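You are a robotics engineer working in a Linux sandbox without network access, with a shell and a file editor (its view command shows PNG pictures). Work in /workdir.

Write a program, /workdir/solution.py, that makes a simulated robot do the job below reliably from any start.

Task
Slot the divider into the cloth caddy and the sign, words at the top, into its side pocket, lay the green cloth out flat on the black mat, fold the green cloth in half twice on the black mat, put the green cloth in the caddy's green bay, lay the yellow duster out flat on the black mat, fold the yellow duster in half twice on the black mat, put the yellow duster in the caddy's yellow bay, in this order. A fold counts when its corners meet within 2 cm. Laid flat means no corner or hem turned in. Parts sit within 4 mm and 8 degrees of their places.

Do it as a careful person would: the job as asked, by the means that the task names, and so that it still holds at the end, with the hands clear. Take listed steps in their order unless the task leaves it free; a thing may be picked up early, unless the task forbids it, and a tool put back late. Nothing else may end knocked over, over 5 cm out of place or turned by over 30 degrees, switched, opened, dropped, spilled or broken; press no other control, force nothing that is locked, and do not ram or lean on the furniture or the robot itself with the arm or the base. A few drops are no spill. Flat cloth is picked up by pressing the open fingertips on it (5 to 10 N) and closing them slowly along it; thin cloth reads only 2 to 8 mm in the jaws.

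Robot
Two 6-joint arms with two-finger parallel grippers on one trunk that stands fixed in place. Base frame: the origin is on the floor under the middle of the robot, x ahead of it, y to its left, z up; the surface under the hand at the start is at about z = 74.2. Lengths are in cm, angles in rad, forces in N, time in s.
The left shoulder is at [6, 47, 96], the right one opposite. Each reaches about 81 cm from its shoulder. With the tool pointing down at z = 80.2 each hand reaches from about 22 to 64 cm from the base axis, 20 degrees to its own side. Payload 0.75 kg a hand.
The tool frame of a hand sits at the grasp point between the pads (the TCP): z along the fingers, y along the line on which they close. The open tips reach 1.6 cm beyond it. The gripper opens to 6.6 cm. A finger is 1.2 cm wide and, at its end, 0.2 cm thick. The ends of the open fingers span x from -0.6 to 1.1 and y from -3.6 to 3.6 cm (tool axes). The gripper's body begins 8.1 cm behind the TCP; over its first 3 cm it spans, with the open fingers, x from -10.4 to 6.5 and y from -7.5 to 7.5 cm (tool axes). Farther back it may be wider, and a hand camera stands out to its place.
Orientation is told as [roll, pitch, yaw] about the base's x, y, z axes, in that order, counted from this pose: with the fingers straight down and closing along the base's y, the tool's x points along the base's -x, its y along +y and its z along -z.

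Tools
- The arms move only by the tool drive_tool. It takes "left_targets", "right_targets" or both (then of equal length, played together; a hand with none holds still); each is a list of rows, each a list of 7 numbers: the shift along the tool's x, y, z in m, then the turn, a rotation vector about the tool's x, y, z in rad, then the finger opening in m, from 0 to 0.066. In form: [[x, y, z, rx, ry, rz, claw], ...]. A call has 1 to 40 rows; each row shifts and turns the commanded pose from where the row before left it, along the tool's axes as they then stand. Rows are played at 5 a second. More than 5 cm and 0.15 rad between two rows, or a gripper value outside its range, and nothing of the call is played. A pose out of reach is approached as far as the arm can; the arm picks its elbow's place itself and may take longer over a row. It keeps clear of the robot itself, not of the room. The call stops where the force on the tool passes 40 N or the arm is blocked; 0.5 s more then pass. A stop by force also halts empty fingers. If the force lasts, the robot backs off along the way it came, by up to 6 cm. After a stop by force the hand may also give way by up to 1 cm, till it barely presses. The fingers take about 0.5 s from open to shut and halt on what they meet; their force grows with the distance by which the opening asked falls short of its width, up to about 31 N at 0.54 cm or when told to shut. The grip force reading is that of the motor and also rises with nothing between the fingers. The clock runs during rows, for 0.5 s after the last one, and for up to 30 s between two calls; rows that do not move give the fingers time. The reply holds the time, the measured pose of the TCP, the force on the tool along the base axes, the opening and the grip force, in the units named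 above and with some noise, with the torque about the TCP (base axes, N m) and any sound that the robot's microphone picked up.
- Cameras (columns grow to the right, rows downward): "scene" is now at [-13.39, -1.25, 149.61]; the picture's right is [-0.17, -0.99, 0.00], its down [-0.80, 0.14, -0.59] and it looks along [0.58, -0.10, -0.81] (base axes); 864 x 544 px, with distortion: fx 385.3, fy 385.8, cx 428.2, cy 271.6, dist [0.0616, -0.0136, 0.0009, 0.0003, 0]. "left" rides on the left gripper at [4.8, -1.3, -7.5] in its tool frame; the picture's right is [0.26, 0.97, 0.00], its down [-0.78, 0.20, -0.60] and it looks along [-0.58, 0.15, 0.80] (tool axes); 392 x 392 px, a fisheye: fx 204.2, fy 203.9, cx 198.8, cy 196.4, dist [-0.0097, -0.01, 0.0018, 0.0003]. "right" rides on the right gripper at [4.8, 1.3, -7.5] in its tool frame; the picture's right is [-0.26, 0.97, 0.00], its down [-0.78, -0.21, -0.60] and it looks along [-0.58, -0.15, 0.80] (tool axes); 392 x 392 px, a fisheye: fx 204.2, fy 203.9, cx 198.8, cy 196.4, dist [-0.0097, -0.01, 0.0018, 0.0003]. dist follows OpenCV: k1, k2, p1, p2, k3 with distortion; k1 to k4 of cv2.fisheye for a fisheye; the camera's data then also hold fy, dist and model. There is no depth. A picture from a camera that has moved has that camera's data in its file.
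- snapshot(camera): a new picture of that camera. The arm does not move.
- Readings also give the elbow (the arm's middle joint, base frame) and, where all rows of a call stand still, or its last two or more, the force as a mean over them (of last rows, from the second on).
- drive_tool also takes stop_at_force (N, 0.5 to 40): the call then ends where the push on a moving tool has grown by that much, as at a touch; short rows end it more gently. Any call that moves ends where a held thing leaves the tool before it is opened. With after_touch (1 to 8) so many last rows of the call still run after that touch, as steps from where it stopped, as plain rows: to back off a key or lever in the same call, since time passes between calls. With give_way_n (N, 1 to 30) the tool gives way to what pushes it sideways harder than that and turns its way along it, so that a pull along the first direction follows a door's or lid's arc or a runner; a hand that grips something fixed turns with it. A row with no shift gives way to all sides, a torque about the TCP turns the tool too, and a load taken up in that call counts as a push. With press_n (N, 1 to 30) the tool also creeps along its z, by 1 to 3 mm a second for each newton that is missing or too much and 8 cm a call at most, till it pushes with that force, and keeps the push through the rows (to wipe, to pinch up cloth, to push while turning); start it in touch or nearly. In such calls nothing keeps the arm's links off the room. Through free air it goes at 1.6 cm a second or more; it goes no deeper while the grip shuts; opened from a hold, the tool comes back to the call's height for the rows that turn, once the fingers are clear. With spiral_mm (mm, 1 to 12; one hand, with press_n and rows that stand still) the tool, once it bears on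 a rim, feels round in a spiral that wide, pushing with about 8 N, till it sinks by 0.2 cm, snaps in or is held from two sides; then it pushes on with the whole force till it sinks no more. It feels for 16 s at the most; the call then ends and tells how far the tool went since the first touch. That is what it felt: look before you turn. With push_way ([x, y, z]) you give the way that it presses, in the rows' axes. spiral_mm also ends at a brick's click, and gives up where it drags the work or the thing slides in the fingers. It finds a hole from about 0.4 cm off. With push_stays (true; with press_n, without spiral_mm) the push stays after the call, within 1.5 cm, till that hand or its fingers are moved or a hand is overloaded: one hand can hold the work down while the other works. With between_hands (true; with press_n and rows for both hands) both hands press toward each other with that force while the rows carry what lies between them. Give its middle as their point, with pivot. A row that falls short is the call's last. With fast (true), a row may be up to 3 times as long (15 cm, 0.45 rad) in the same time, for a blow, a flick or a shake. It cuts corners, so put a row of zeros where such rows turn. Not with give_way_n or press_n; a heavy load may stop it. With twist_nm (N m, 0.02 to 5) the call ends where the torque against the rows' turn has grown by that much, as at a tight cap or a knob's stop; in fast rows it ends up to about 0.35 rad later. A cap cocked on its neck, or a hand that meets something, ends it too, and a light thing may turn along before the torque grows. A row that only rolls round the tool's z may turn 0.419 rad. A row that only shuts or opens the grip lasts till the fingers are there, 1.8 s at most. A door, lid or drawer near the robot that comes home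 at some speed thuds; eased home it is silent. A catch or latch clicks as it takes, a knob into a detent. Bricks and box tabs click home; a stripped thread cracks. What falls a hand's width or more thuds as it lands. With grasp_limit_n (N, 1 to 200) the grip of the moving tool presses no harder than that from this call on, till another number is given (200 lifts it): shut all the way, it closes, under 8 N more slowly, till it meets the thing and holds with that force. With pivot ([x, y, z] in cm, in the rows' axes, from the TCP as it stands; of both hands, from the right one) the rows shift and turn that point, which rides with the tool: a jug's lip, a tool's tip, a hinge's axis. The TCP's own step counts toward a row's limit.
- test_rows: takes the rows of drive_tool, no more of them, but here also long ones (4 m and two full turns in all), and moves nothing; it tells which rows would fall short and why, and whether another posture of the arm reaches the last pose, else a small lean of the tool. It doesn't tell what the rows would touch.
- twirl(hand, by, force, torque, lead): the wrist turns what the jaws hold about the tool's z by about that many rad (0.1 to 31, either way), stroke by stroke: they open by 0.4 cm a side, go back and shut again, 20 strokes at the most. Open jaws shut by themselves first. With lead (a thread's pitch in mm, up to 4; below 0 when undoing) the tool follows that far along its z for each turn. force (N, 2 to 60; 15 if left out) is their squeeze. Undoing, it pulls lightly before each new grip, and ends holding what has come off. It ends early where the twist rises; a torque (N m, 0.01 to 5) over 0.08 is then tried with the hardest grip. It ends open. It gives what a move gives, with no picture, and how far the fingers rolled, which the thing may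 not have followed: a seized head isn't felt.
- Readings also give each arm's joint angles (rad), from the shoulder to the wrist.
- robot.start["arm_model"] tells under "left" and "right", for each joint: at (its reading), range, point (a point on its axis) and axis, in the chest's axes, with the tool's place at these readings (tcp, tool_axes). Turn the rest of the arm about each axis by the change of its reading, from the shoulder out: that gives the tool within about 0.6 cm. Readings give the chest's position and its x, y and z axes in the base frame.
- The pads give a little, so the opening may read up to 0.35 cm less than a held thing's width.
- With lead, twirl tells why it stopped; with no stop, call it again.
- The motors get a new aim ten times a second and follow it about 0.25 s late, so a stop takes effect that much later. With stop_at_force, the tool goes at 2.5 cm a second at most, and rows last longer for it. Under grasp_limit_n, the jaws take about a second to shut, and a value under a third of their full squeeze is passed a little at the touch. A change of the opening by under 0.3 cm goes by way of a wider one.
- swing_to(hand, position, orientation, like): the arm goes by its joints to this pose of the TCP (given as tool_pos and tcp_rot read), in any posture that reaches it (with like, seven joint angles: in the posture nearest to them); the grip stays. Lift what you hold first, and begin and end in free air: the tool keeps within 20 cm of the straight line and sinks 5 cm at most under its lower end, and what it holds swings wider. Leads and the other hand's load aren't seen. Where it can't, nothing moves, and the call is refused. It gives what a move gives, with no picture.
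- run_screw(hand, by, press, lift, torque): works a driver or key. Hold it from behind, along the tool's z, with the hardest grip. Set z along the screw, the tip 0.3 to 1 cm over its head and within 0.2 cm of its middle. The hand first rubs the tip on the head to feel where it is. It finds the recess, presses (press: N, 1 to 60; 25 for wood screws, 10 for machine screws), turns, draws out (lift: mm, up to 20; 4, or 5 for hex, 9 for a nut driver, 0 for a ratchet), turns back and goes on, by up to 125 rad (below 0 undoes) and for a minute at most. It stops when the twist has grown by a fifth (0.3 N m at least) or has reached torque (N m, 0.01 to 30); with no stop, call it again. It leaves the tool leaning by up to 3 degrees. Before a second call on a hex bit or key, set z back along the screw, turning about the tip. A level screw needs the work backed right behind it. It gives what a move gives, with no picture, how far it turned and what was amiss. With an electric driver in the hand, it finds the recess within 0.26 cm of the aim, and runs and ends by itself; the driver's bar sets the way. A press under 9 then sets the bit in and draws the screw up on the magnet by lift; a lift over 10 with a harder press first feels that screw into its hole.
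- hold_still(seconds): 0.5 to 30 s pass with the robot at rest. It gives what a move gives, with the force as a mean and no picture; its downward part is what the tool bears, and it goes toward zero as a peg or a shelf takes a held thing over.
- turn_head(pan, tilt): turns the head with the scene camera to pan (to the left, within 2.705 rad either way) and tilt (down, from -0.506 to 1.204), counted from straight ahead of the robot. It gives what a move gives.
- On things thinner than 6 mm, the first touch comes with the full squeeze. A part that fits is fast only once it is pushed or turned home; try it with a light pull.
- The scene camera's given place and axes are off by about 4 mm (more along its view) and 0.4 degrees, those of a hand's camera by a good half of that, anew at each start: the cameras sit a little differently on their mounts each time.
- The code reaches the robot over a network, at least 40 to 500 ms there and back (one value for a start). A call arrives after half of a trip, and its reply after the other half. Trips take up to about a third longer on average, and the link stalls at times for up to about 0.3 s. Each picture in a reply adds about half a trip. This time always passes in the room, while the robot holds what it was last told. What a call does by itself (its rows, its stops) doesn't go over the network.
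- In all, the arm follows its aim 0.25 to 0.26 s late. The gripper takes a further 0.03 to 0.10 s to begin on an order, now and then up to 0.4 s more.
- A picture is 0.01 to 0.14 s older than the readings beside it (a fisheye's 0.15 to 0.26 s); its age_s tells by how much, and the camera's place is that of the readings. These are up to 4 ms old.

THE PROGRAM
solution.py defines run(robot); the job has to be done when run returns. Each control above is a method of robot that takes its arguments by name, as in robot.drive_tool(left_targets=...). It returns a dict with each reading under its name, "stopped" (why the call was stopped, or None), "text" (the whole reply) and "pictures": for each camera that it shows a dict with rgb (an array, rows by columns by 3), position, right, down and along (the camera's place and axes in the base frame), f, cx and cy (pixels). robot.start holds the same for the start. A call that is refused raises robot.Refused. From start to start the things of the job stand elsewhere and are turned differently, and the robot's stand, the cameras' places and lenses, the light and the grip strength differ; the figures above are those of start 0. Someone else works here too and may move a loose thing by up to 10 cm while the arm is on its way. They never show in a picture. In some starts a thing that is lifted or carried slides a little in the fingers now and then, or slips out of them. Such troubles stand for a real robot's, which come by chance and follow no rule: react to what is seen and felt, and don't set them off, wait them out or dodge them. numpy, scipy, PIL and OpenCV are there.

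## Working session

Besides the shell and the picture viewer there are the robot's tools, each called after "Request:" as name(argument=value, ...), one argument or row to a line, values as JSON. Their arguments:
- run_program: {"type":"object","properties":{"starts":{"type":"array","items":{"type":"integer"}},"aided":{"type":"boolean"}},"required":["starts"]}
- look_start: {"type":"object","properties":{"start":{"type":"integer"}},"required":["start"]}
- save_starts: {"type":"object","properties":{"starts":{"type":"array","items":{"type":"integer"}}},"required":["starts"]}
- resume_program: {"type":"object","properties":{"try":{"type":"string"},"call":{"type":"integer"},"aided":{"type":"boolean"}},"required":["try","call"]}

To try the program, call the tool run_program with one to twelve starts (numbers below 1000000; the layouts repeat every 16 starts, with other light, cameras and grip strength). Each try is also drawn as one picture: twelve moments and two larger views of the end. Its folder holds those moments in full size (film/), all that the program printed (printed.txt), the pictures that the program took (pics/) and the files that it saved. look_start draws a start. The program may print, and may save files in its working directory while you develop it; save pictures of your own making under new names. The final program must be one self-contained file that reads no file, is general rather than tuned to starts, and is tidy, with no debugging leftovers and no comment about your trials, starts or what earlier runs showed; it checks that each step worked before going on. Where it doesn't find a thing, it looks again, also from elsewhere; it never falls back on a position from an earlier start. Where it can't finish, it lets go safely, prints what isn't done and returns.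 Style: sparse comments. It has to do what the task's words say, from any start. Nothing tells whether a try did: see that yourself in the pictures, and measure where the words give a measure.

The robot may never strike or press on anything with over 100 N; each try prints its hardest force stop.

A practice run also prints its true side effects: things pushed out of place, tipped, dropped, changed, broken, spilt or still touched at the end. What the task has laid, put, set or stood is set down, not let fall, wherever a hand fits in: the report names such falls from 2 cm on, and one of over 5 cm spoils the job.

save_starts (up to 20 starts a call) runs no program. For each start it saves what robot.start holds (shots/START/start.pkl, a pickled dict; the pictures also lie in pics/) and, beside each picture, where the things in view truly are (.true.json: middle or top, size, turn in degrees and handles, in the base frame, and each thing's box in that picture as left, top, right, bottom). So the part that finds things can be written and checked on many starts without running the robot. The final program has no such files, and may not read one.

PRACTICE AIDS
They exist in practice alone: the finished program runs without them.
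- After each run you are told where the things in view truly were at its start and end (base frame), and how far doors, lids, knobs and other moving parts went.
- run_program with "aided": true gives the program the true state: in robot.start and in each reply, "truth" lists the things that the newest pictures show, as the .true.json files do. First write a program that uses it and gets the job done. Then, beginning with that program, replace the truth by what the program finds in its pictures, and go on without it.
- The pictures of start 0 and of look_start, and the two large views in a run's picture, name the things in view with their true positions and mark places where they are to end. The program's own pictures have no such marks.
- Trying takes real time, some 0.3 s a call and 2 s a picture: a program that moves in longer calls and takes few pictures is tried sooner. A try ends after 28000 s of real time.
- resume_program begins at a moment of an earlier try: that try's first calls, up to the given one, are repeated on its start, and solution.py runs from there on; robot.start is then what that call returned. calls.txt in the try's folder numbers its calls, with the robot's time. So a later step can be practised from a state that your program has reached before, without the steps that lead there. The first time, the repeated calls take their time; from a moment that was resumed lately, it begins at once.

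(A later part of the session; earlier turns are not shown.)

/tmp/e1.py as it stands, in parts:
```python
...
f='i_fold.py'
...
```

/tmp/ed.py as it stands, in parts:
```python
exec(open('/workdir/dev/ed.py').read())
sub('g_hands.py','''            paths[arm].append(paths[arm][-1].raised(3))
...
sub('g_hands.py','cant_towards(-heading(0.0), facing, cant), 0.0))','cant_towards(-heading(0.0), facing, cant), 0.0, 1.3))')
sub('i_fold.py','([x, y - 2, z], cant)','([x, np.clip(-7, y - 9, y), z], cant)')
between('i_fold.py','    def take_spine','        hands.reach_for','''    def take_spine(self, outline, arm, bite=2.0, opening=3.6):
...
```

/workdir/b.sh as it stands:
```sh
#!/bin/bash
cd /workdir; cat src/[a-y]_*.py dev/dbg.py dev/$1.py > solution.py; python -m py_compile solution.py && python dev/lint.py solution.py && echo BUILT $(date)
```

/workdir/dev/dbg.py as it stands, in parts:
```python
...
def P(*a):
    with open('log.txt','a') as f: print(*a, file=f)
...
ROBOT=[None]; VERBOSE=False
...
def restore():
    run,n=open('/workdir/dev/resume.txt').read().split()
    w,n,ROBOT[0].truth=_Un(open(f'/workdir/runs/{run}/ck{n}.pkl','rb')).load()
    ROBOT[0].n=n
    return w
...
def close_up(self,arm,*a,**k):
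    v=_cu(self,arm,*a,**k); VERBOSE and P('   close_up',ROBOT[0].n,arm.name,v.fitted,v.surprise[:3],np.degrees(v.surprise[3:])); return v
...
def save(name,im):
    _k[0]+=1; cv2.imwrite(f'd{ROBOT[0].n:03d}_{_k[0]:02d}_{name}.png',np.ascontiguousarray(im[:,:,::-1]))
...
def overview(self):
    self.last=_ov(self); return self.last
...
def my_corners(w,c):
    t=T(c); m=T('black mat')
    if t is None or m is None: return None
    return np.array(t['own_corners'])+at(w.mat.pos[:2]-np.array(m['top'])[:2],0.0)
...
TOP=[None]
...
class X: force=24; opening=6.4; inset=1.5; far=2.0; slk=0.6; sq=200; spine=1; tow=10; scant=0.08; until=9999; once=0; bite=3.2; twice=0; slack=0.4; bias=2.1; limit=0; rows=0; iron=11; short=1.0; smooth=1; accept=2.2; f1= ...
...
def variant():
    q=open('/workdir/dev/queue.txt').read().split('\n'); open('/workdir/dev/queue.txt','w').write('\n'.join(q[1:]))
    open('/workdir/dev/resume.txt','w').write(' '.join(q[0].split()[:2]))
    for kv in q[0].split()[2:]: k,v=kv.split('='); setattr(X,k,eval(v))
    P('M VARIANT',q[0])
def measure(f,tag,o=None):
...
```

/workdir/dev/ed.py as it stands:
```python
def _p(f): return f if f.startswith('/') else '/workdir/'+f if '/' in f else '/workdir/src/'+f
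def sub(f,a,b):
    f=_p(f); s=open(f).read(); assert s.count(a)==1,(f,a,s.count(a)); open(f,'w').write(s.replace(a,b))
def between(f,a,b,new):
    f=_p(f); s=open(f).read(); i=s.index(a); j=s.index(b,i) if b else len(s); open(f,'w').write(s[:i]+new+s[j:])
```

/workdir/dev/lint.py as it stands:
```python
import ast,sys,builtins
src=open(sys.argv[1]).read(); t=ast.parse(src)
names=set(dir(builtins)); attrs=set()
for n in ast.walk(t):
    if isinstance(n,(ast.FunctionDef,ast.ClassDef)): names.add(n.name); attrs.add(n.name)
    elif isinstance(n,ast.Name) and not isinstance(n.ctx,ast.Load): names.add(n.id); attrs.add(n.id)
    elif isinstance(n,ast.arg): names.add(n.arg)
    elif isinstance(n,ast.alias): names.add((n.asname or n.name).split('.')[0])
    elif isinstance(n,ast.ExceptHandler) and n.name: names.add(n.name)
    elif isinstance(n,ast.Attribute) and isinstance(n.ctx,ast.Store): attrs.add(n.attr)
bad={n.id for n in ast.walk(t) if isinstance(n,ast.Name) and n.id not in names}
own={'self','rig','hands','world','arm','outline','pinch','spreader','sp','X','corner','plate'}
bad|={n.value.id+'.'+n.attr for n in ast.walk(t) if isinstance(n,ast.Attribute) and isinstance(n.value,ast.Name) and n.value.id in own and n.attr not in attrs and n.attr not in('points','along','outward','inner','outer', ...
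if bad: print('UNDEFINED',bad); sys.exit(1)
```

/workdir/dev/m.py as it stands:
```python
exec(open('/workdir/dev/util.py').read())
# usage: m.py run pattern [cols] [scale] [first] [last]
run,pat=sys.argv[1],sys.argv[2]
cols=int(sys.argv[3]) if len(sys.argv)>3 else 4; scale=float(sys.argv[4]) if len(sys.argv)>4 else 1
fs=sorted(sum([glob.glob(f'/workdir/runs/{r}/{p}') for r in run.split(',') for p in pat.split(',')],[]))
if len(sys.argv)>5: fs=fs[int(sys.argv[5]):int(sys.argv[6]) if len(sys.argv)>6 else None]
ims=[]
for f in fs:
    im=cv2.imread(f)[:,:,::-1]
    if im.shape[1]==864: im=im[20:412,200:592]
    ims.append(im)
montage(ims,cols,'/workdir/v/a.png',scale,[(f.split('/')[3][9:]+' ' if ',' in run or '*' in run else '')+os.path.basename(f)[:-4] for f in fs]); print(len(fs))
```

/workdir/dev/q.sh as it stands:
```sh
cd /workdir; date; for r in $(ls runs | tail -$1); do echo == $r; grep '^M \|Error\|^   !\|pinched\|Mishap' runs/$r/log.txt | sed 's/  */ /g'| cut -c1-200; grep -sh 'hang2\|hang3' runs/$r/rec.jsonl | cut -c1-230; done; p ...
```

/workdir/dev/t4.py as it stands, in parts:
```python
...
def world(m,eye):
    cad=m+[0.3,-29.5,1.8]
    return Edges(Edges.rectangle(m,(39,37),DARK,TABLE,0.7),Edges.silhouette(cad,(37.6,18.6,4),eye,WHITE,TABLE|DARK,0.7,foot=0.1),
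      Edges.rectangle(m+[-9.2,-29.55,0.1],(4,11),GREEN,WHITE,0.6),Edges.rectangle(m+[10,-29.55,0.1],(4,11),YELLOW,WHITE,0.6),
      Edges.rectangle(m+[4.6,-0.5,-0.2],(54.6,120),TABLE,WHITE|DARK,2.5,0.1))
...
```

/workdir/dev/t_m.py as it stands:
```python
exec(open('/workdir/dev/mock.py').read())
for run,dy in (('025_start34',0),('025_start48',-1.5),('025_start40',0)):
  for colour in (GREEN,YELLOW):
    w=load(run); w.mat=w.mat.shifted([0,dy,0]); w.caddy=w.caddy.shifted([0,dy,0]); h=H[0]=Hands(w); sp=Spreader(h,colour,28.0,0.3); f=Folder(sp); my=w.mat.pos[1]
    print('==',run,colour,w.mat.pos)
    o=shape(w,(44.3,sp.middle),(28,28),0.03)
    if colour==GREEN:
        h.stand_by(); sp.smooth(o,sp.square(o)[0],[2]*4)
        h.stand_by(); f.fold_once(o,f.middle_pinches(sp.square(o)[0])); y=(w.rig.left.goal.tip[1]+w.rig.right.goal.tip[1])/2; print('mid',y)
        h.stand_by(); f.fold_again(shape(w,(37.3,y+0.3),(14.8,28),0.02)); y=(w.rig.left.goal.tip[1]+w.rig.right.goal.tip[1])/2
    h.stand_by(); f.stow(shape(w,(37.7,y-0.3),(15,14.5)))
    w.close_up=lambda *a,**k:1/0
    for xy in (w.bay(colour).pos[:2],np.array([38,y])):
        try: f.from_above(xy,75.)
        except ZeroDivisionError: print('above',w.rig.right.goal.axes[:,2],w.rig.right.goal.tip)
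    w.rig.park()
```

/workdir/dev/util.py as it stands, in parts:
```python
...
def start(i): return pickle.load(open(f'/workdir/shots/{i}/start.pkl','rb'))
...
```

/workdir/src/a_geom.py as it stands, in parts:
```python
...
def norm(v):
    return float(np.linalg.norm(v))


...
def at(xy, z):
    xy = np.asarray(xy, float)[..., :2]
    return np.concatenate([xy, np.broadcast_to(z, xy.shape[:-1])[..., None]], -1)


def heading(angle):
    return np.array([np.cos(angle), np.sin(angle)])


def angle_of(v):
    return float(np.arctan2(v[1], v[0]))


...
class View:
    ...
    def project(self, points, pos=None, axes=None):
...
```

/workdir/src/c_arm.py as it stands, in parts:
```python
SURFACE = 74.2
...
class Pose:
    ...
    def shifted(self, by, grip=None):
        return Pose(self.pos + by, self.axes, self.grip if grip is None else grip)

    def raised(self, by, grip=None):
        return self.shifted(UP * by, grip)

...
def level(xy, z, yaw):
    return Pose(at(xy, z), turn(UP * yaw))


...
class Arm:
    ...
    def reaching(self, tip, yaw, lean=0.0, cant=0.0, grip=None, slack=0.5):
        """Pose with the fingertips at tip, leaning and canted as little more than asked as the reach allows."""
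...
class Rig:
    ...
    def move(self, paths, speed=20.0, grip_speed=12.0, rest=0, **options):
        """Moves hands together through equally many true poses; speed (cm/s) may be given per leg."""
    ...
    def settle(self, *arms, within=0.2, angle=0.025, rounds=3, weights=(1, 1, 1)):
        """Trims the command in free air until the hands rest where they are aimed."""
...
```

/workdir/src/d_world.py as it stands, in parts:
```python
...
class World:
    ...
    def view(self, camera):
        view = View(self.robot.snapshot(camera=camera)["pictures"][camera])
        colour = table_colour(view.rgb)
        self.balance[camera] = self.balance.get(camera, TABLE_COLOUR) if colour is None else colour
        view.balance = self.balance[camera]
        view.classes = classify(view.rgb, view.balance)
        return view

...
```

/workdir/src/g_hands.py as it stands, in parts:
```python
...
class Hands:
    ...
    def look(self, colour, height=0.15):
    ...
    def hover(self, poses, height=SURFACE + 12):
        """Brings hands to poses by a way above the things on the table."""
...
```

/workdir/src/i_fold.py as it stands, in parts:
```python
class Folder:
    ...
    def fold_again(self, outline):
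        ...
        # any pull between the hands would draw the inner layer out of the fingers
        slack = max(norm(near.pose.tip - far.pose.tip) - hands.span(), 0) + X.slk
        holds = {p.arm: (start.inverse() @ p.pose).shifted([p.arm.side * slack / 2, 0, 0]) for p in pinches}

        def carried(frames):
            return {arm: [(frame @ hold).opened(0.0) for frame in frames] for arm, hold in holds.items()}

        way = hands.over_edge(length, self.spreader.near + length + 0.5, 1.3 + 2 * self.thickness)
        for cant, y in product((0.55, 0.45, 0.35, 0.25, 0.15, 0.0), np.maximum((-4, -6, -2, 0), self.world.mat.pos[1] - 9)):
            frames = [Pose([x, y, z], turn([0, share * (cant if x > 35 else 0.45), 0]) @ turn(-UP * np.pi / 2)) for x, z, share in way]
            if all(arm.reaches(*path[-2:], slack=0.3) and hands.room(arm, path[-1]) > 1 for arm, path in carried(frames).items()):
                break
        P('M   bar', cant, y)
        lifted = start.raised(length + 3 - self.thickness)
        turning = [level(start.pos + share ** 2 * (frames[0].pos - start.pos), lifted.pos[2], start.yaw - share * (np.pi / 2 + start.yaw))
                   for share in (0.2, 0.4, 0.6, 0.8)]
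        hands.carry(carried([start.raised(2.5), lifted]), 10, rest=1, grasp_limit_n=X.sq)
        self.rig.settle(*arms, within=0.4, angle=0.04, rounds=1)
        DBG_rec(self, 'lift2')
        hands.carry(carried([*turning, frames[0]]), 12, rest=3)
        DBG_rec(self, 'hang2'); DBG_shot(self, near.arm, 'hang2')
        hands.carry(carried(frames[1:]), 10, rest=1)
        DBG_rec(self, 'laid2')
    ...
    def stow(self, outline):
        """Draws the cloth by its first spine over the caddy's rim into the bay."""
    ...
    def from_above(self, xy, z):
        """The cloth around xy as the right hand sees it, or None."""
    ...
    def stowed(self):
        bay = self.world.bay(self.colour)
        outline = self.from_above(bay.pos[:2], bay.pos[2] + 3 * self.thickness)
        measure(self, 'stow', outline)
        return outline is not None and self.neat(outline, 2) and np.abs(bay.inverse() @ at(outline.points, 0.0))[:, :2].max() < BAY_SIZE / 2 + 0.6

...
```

```bash
cd /workdir && python - <<'E'
exec(open('/workdir/dev/ed.py').read())
sub('i_fold.py',"self.world.mat.pos[1] - 9)","self.world.mat.pos[1] - 5.5)")
sub('i_fold.py',"        lifted = start.raised(length + 3 - self.thickness)\n","        lifted = start.shifted([-2, -1, length + 3 - self.thickness])\n")
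sub('i_fold.py',"level(start.pos + share ** 2 * (frames[0].pos - start.pos),","level(lifted.pos + share ** 2 * (frames[0].pos - lifted.pos),")
E
python dev/t_m.py 2>&1 | grep -v 'touch\|pinched\|square'; ./b.sh p_z
```

```text
== 025_start34 8 [47.42  3.94 74.2 ]
   smooth [10, 10] 2
   smooth [5, 2] 2
   BAD 12 {'right slack': 0.3} [array([56.63, 15.32, 74.13]), array([57.33, -9.9 , 74.13])] ['stroke', 'smooth', '<module>']
mid 0.041091311145874165
M   leans [0.55, 0.07] [31.4 -0.4] [42.8 -0.2]
   BAD 17 {'right slack': 0.2} [array([28.51, -0.41, 79.5 ]), array([42.81, -0.15, 79.5 ])] ['carry', 'hover', 'fold_again']
M   bar 0.25 -1.5595000190520039
   BAD 19 {'right slack': 0.3} [array([42.92,  3.84, 76.1 ]), array([42.92, -6.96, 76.1 ])] ['carry', 'fold_again', '<module>']
   BAD 8 {'right slack': -0.0} [array([42.6 ,  5.93, 82.7 ]), array([42.74, -6.68, 83.26])] ['insist', 'release', 'fold_again']
M   stow 1 top 10 room [5.1, 1.1, 0.6]
above [-0.12 -0.08 -0.99] [ 43.06 -23.87  93.34]
above [ 0.08  0.12 -0.99] [38.76 -1.56 94.03]
== 025_start34 16 [47.42  3.94 74.2 ]
M   stow 1 top 15.5 room [5.1, 1.1, 0.6]
above [ 0.05  0.02 -1.  ] [ 59.06 -26.35  93.99]
above [ 0.08  0.12 -0.99] [38.76 -1.56 94.03]
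== 025_start48 8 [48.32 -6.8  74.2 ]
   smooth [10, 10] 2
   smooth [4, 5] 2
mid -3.901684880735769
M   leans [0.55, 0.07] [31.4 -4.4] [42.8 -4.2]
M   bar 0.35 -4.0
M   stow 1 top 10 room [5.1, 1.1, 0.6]
above [-0.14 -0.05 -0.99] [ 44.27 -35.93  93.34]
above [ 0.03  0.04 -1.  ] [39.85 -2.48 93.99]
== 025_start48 16 [48.32 -6.8  74.2 ]
M   stow 1 top 15.5 room [5.1, 1.1, 0.6]
above [ 0.05  0.01 -1.  ] [ 59.83 -37.24  93.99]
above [ 0.03  0.04 -1.  ] [39.85 -2.48 93.99]
== 025_start40 8 [46.97 -0.59 74.2 ]
   smooth [10, 10] 2
   smooth [5, 4] 2
mid -3.9990374666037836
M   leans [0.55, 0.07] [31.4 -4.4] [42.8 -4.2]
M   bar 0.35 -4.0
   BAD 26 {'right slack': 0.2} [array([35.97, 36.  , 93.2 ]), array([ 35.97, -36.  ,  93.2 ])] ['carry', 'hover', 'stand_by']
M   stow 1 top 10 room [5.1, 1.1, 0.6]
above [-0.13 -0.07 -0.99] [ 42.96 -29.03  93.34]
above [ 0.03  0.04 -1.  ] [39.85 -2.48 93.99]
== 025_start40 16 [46.97 -0.59 74.2 ]
M   stow 1 top 15.5 room [5.1, 1.1, 0.6]
above [ 0.05  0.02 -1.  ] [ 58.76 -30.93  93.99]
above [ 0.03  0.04 -1.  ] [39.85 -2.48 93.99]
BUILT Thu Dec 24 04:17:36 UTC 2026
```

Request:
resume_program(
  try="036_start68",
  call=200,
  aided=true,
)

```text
start 68: the program ran to its end; ended at 408 s after 49 calls; force stops 0; side effects: none; picture: runs/080_start68/film.png
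truly, at the start (base frame, cm): red divider middle [50.3, -5.5, 76.7], turned -102.0 degrees; white sign middle [47.7, -19.6, 77.7], turned -121.0 degrees; green cloth middle [38.2, 26.6, 76.8], its own corners [[44.0, 34.7, 75.1], [35.5, 30.0, 74.3], [30.8, 21.4, 74.3], [45.0, 33.8, 75.9]], 20% lying open; black mat top [47.7, -6.5, 74.2], turned -90.0 degrees; caddy's green bay top [38.4, -36.0, 74.4], turned -90.0 degrees; yellow duster middle [56.7, 24.0, 75.5], its own corners [[58.2, 31.0, 74.1], [60.7, 19.9, 74.1], [59.5, 19.0, 77.2], [52.8, 35.1, 74.2]], 31% lying open; caddy's yellow bay top [57.6, -36.0, 74.4], turned -90.0 degrees; cloth caddy middle [48.0, -37.0, 76.0], turned -90.0 degrees
truly, at the end (base frame, cm): red divider middle [48.1, -36.1, 76.9], turned -90.0 degrees; white sign middle [48.0, -46.5, 77.9], turned -180.0 degrees; green cloth middle [37.6, -36.8, 75.7], its own corners [[30.9, -30.3, 75.9], [33.0, -28.6, 75.0], [31.0, -30.4, 75.0], [30.4, -31.1, 75.4]], 28% lying open; black mat top [47.7, -6.5, 74.2], turned -90.0 degrees; caddy's green bay top [38.4, -36.1, 74.4], turned -90.0 degrees; yellow duster middle [56.7, 24.0, 75.5], its own corners [[58.2, 31.0, 74.1], [60.7, 19.9, 74.1], [59.5, 19.0, 77.2], [52.8, 35.1, 74.2]], 31% lying open; caddy's yellow bay top [57.6, -36.1, 74.4], turned -90.0 degrees; cloth caddy middle [48.0, -37.1, 76.0], turned -90.0 degrees
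```

Request:
resume_program(
  try="034_start60",
  call=329,
  aided=true,
)

```text
start 60: the program ran to its end; ended at 712 s after 49 calls; force stops 0; side effects: none; picture: runs/081_start60/film.png
truly, at the start (base frame, cm): red divider middle [54.9, -1.1, 76.7], turned -95.0 degrees; white sign middle [53.3, -18.8, 77.7], turned -119.0 degrees; green cloth middle [38.3, 17.8, 76.9], its own corners [[44.6, 23.9, 74.6], [36.1, 20.5, 74.3], [30.8, 12.3, 74.5], [44.4, 26.4, 77.9]], 19% lying open; black mat top [47.7, -6.5, 74.2], turned -90.0 degrees; caddy's green bay top [38.4, -36.0, 74.4], turned -90.0 degrees; yellow duster middle [56.7, 24.0, 75.5], its own corners [[58.2, 31.0, 74.1], [60.7, 20.0, 74.1], [59.5, 19.0, 77.2], [52.7, 35.1, 74.2]], 31% lying open; caddy's yellow bay top [57.6, -36.0, 74.4], turned -90.0 degrees; cloth caddy middle [48.0, -37.0, 76.0], turned -90.0 degrees
truly, at the end (base frame, cm): red divider middle [48.0, -35.9, 76.9], turned -90.0 degrees; white sign middle [48.1, -46.3, 77.9], turned -180.0 degrees; green cloth middle [38.2, -35.4, 75.6], its own corners [[30.3, -29.3, 75.9], [33.1, -27.3, 75.1], [33.6, -27.6, 74.7], [31.9, -29.3, 74.7]], 29% lying open; black mat top [47.7, -6.5, 74.2], turned -90.0 degrees; caddy's green bay top [38.4, -36.0, 74.4], turned -90.0 degrees; yellow duster middle [57.9, -32.4, 75.9], its own corners [[49.2, -30.6, 74.5], [50.5, -32.4, 74.9], [62.2, -21.4, 74.6], [61.5, -22.2, 75.6]], 33% lying open; caddy's yellow bay top [57.6, -36.0, 74.4], turned -90.0 degrees; cloth caddy middle [48.0, -37.0, 76.0], turned -90.0 degrees
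```

```bash
cd /workdir && cat > dev/x6.py <<'E'
import json,sys,glob,numpy as np
np.set_printoptions(precision=1,suppress=True,linewidth=200)
tags=sys.argv[2].split(',') if len(sys.argv)>2 else None
for r in sorted(sum((glob.glob('/workdir/runs/%s*'%a) for a in sys.argv[1].split(',')),[])):
    try: R=[json.loads(l) for l in open(r+'/rec.jsonl')]
    except: continue
    for i,d in enumerate(R):
        if d['tag']=='f2' and R[i-1]['tag']=='laid2':
            k=np.argsort(np.array(d['c'])[:,2]); print(r[-11:],d['colour'],d['n'])
            j=i+1
            while j<len(R) and R[j]['tag'] in('f2h','hang3','laid3','stow'): j+=1
            for e in R[i-6:j]:
                if tags and e['tag'] not in tags: continue
                c=np.array(e['c'])[k]; t=np.array(e['tips']); print('  %-6s'%e['tag'],*(c-[0,0,74.2]),'tips',*(t-[0,0,74.2]),e['w'])
E
bash dev/q.sh 2 'd*_[harl][aebi]*[23e].png' 8 0.7 | grep -v '^{'; python dev/x6.py $(ls runs | tail -2 | paste -sd,)
```

```text
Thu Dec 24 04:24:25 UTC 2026
== 080_start68
M VARIANT 036_start68 200 sq=10 bias=1.2
M g f1 201 t326 WORST 0.8 [-0.3 -0.3 0.7] [-0.2 -0.1 0.6] box [15.2 28.1] at [-16. -1.6]
M leans [0.55, 0.0] [32.2 -8.1] [42.9 -8.5]
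 ! 217 347.5 ['stopped in row 3 (left hand): the held thing left the tool; the commanded pose is now the measured one']
M bar 0.35 -4.0
M g f2 231 t379 XY 2.4 3d 2.6 [-1.7 -0.8 0.5] [-2. -1.4 0.9] [-1.8 -0.4 1.3] box [14.9 15.5] at [-16.7 7.8]
 pinched right 1.0 at [ 39.23 -11.7 ] [0.55 2.44 0.05] [-3.65 -7.1 13.75] 393.4
M stow 1 top 10 room [5.1, 1.1, 0.6]
M g stow 249 t407 XY 3.6 3d 3.6 [-2. -1.8 0. ] [-2.6 -2.5 0.4] [-2.1 -1.7 0.9] box [15.2 16.2] at [-7.2 6. ]
== 081_start60
M VARIANT 034_start60 329 sq=10
M y f1 330 t632 WORST 1.9 [-0.3 1.1 0.9] [-0.5 1.8 0.4] box [14.2 28.1] at [-13.2 2.9]
M leans [0.55, 0.0] [35.4 -4.3] [46. -4.2]
M bar 0.35 -4.0
M y f2 360 t682 XY 3.6 3d 3.7 [2. 3. 0.6] [2.1 0.4 0.8] [2.2 1.8 1.2] box [15.4 15.5] at [-15.3 9. ]
 pinched right 0.85 at [ 38.06 -10.76] [ 0.29 2.26 -0.54] [-3.59 -5.72 7.24] 696.4
M stow 1 top 15.5 room [5.1, 0.8, 0.3]
M y stow 378 t712 XY 16.1 3d 16.1 [13. 9.2 0.1] [ 1.3 -1.8 0.4] [12.3 8.4 1.1] box [17.2 20.2] at [-2.1 9.4]
12
080_start68 g 231
  f1     [31.9  6.   1. ] [32.2  6.3  0.3] [ 31.2 -21.3   0.3] [ 31.  -21.4   0.9] tips [36.6 35.8 20.5] [ 36.5 -35.8  19.9] [4.5, 4.47]
  touch2 [31.7  5.7  1. ] [31.9  6.1  0.3] [ 30.9 -21.4   0.3] [ 30.7 -21.5   0.8] tips [32.1 -8.2  0.9] [42.8 -8.5  0.8] [6.38, 6.28]
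  nip2   [31.4  2.9  1. ] [31.6  3.3  0.3] [ 29.7 -18.8   0.3] [ 29.4 -18.7   0.8] tips [32.  -8.1  0.7] [42.2 -9.2  0.5] [0.95, 1.02]
  lift2  [28.9 -8.2  5. ] [29.1 -8.8  3.8] [29.4 -9.4  4. ] [ 28.7 -11.    4.6] tips [30.5 -9.4 15.7] [40.  -9.6 15.8] [1.0, 0.97]
  hang2  [20.7  3.   5.2] [20.1  2.4  3.9] [19.6  1.8  4.3] [18.   2.8  5.1] tips [20.4  0.8 15.9] [20.8 -8.9 15.8] [0.95, 0.9]
  laid2  [33.1  2.5  0.3] [31.3  1.8  0.7] [31.   1.1  1.2] [31.2  2.1  1.5] tips [42.6  0.5  2.1] [42.9 -8.6  2.3] [0.95, 0.9]
  f2     [32.3  2.4  0.3] [30.6  1.6  0.8] [30.3  1.   1.2] [30.5  2.   1.6] tips [36.4 35.7 19.2] [ 36.4 -35.9  19.6] [4.42, 4.5]
  hang3  [ 32.7 -16.6   0.3] [ 31.  -17.6   0.6] [ 30.7 -18.1   1.1] [ 30.9 -17.    0.7] tips [36.3 35.8 19.2] [ 38.2 -21.8  10.3] [4.42, 0.88]
  laid3  [ 32.9 -28.1   0.8] [ 30.9 -29.9   0.8] [ 30.3 -30.6   1.2] [ 30.8 -29.8   1.8] tips [36.3 35.9 19.2] [ 38.3 -41.    2.2] [4.42, 0.88]
  stow   [ 32.9 -28.1   0.8] [ 30.9 -29.9   0.8] [ 30.3 -30.6   1.2] [ 30.8 -29.8   1.7] tips [36.2 35.9 19.2] [ 43.4 -35.   19.5] [4.42, 6.6]
081_start60 y 360
  f1     [ 34.8 -18.    0.1] [34.1 10.   1. ] [ 34.3 -16.2   0.5] [34.4  8.9  0.1] tips [36.2 35.9 18.4] [ 36.9 -36.1  18.9] [4.44, 4.49]
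  touch2 [ 35.  -17.9   0.1] [34.2  9.8  1. ] [ 34.5 -16.1   0.6] [34.5  8.7  0.1] tips [35.7 -4.2  0.8] [45.7 -4.1  0.6] [6.24, 6.38]
  nip2   [ 35.2 -15.6   0.1] [34.   7.1  1.1] [ 34.8 -13.9   0.6] [34.4  6.   0.1] tips [35.5 -4.2  0.8] [45.4 -4.2  0.1] [0.42, 0.8]
  lift2  [34.5 -4.8  3.2] [32.2 -4.5  4.3] [34.2 -6.5  5.3] [32.9 -6.4  5.1] tips [33.9 -5.4 15.9] [43.3 -5.2 16.1] [0.43, 0.63]
  hang2  [20.7  0.2  3.2] [21.2  2.8  4.3] [18.9  0.7  5.5] [19.1  2.   4.9] tips [20.1  0.7 15.9] [20.5 -8.5 16.3] [0.43, 0.36]
  laid2  [30.6  1.   0.1] [32.8  4.1  0.6] [32.8  1.4  0.9] [33.   2.8  1.2] tips [42.6  0.5  2.3] [42.5 -8.4  2.2] [0.43, 0.36]
  f2     [30.7  1.   0.1] [32.7  4.   0.7] [32.8  1.4  0.9] [32.9  2.8  1.3] tips [36.3 35.8 19.8] [ 36.3 -35.8  19.7] [4.51, 4.45]
  hang3  [ 52.3 -26.8   3.1] [ 54.7 -13.    0.8] [ 53.2 -25.1   4.8] [ 54.7 -14.2   1.3] tips [36.1 35.9 19.8] [ 57.5 -22.9  15.3] [4.51, 0.87]
  laid3  [ 49.1 -30.9   0.3] [ 62.1 -21.6   0.4] [ 50.4 -32.6   0.7] [ 61.4 -22.4   1.4] tips [36.1 35.9 19.8] [ 57.5 -42.    1.6] [4.51, 0.87]
  stow   [ 49.1 -30.8   0.3] [ 62.1 -21.6   0.4] [ 50.4 -32.6   0.7] [ 61.4 -22.4   1.4] tips [36.2 35.9 19.9] [ 59.2 -37.2  19.1] [4.51, 6.59]
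```

View /workdir/v/a.png

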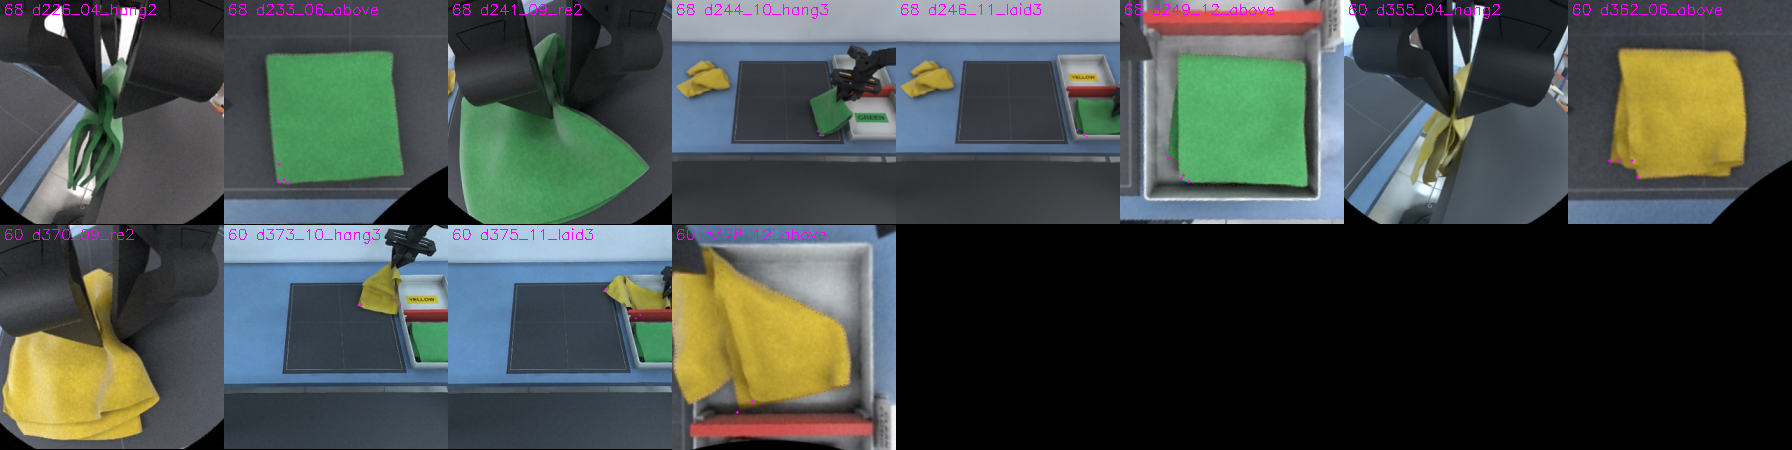

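```bash
cd /workdir && cat > dev/p_z.py <<'E'
X.po=2.5; X.pz=0.15; X.over=0.0; X.pl=0.0
def zs(f,tag):
    f.world.overview(); f.world.last=None; c=my_corners(f.world,f.colour)[f.order]
    P('M  ',tag,ROBOT[0].n,'XY %.1f'%max(norm((a-b)[:2]) for a in c for b in c),*np.round(c-[0,0,74.2],1),'tip',np.round(f.rig.left.pose.tip-[0,0,74.2],1),f.rig.left.force); return c
def shot(f,arm,tag,r=110):
    v=f.world.view(arm.name); c=v.project(arm.read.tip).astype(int); save('s_'+tag,cv2.resize(v.rgb[max(c[1]-r-20,0):c[1]+r-20,c[0]-r:c[0]+r][::-1,::-1],(320,320),interpolation=cv2.INTER_CUBIC))
def pat(f):
    h,rig=f.hands,f.rig; a=rig.left; c=my_corners(f.world,f.colour); f.order=np.argsort(c[:,2])
    for tag,way,inward in (('x',heading(0.0),heading(-np.pi/2)),('y',heading(-np.pi/2),heading(0.0))):
        c=zs(f,'before '+tag)[:,:2]; side=(c@inward).max()+0.6+X.po/2; first,last=(c@way).min()-1.8,(c@way).max()-0.65+X.over
        pose=lambda d,z: a.reaching(at(way*d+inward*side,SURFACE+z),angle_of(way),X.pl,0.0,X.po)
        h.hover({a:pose(first,5)}); f.world.close_up(a); rig.move({a:pose(first,1.5)},8,rest=1); rig.settle(a)
        rig.move({a:pose(first,X.pz)},4,rest=1); zs(f,'down'); shot(f,a,'down'+tag)
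        rig.move({a:pose(last,X.pz)},3,rest=2); zs(f,'pushed'); shot(f,a,'pushed'+tag)
        rig.move({a:[pose(last-1.5,X.pz+0.3),pose(last-2.5,4)]},5,rest=1); zs(f,'back'); shot(f,a,'back'+tag)
@guarded
def run(robot):
    variant(); f=restore(); TOP[0]=f; h=f.hands; colour=f.colour
    o=h.look(colour,0.15+f.thickness); measure(f,'f1',o)
    f.fold_again(o)
    o=h.look(colour,0.15+2*f.thickness); measure(f,'f2',o)
    pat(f)
    o=h.look(colour,0.15+2*f.thickness); measure(f,'f2p',o); f.from_above(o.centre,SURFACE+3*f.thickness)
    X.spine=2; f.stow(o); f.stowed()
E
./b.sh p_z;  cat > dev/queue.txt <<'E'
036_start68 200 sq=10 bias=2.1
034_start60 329 sq=10
E
```

```text
BUILT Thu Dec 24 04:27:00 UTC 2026
```

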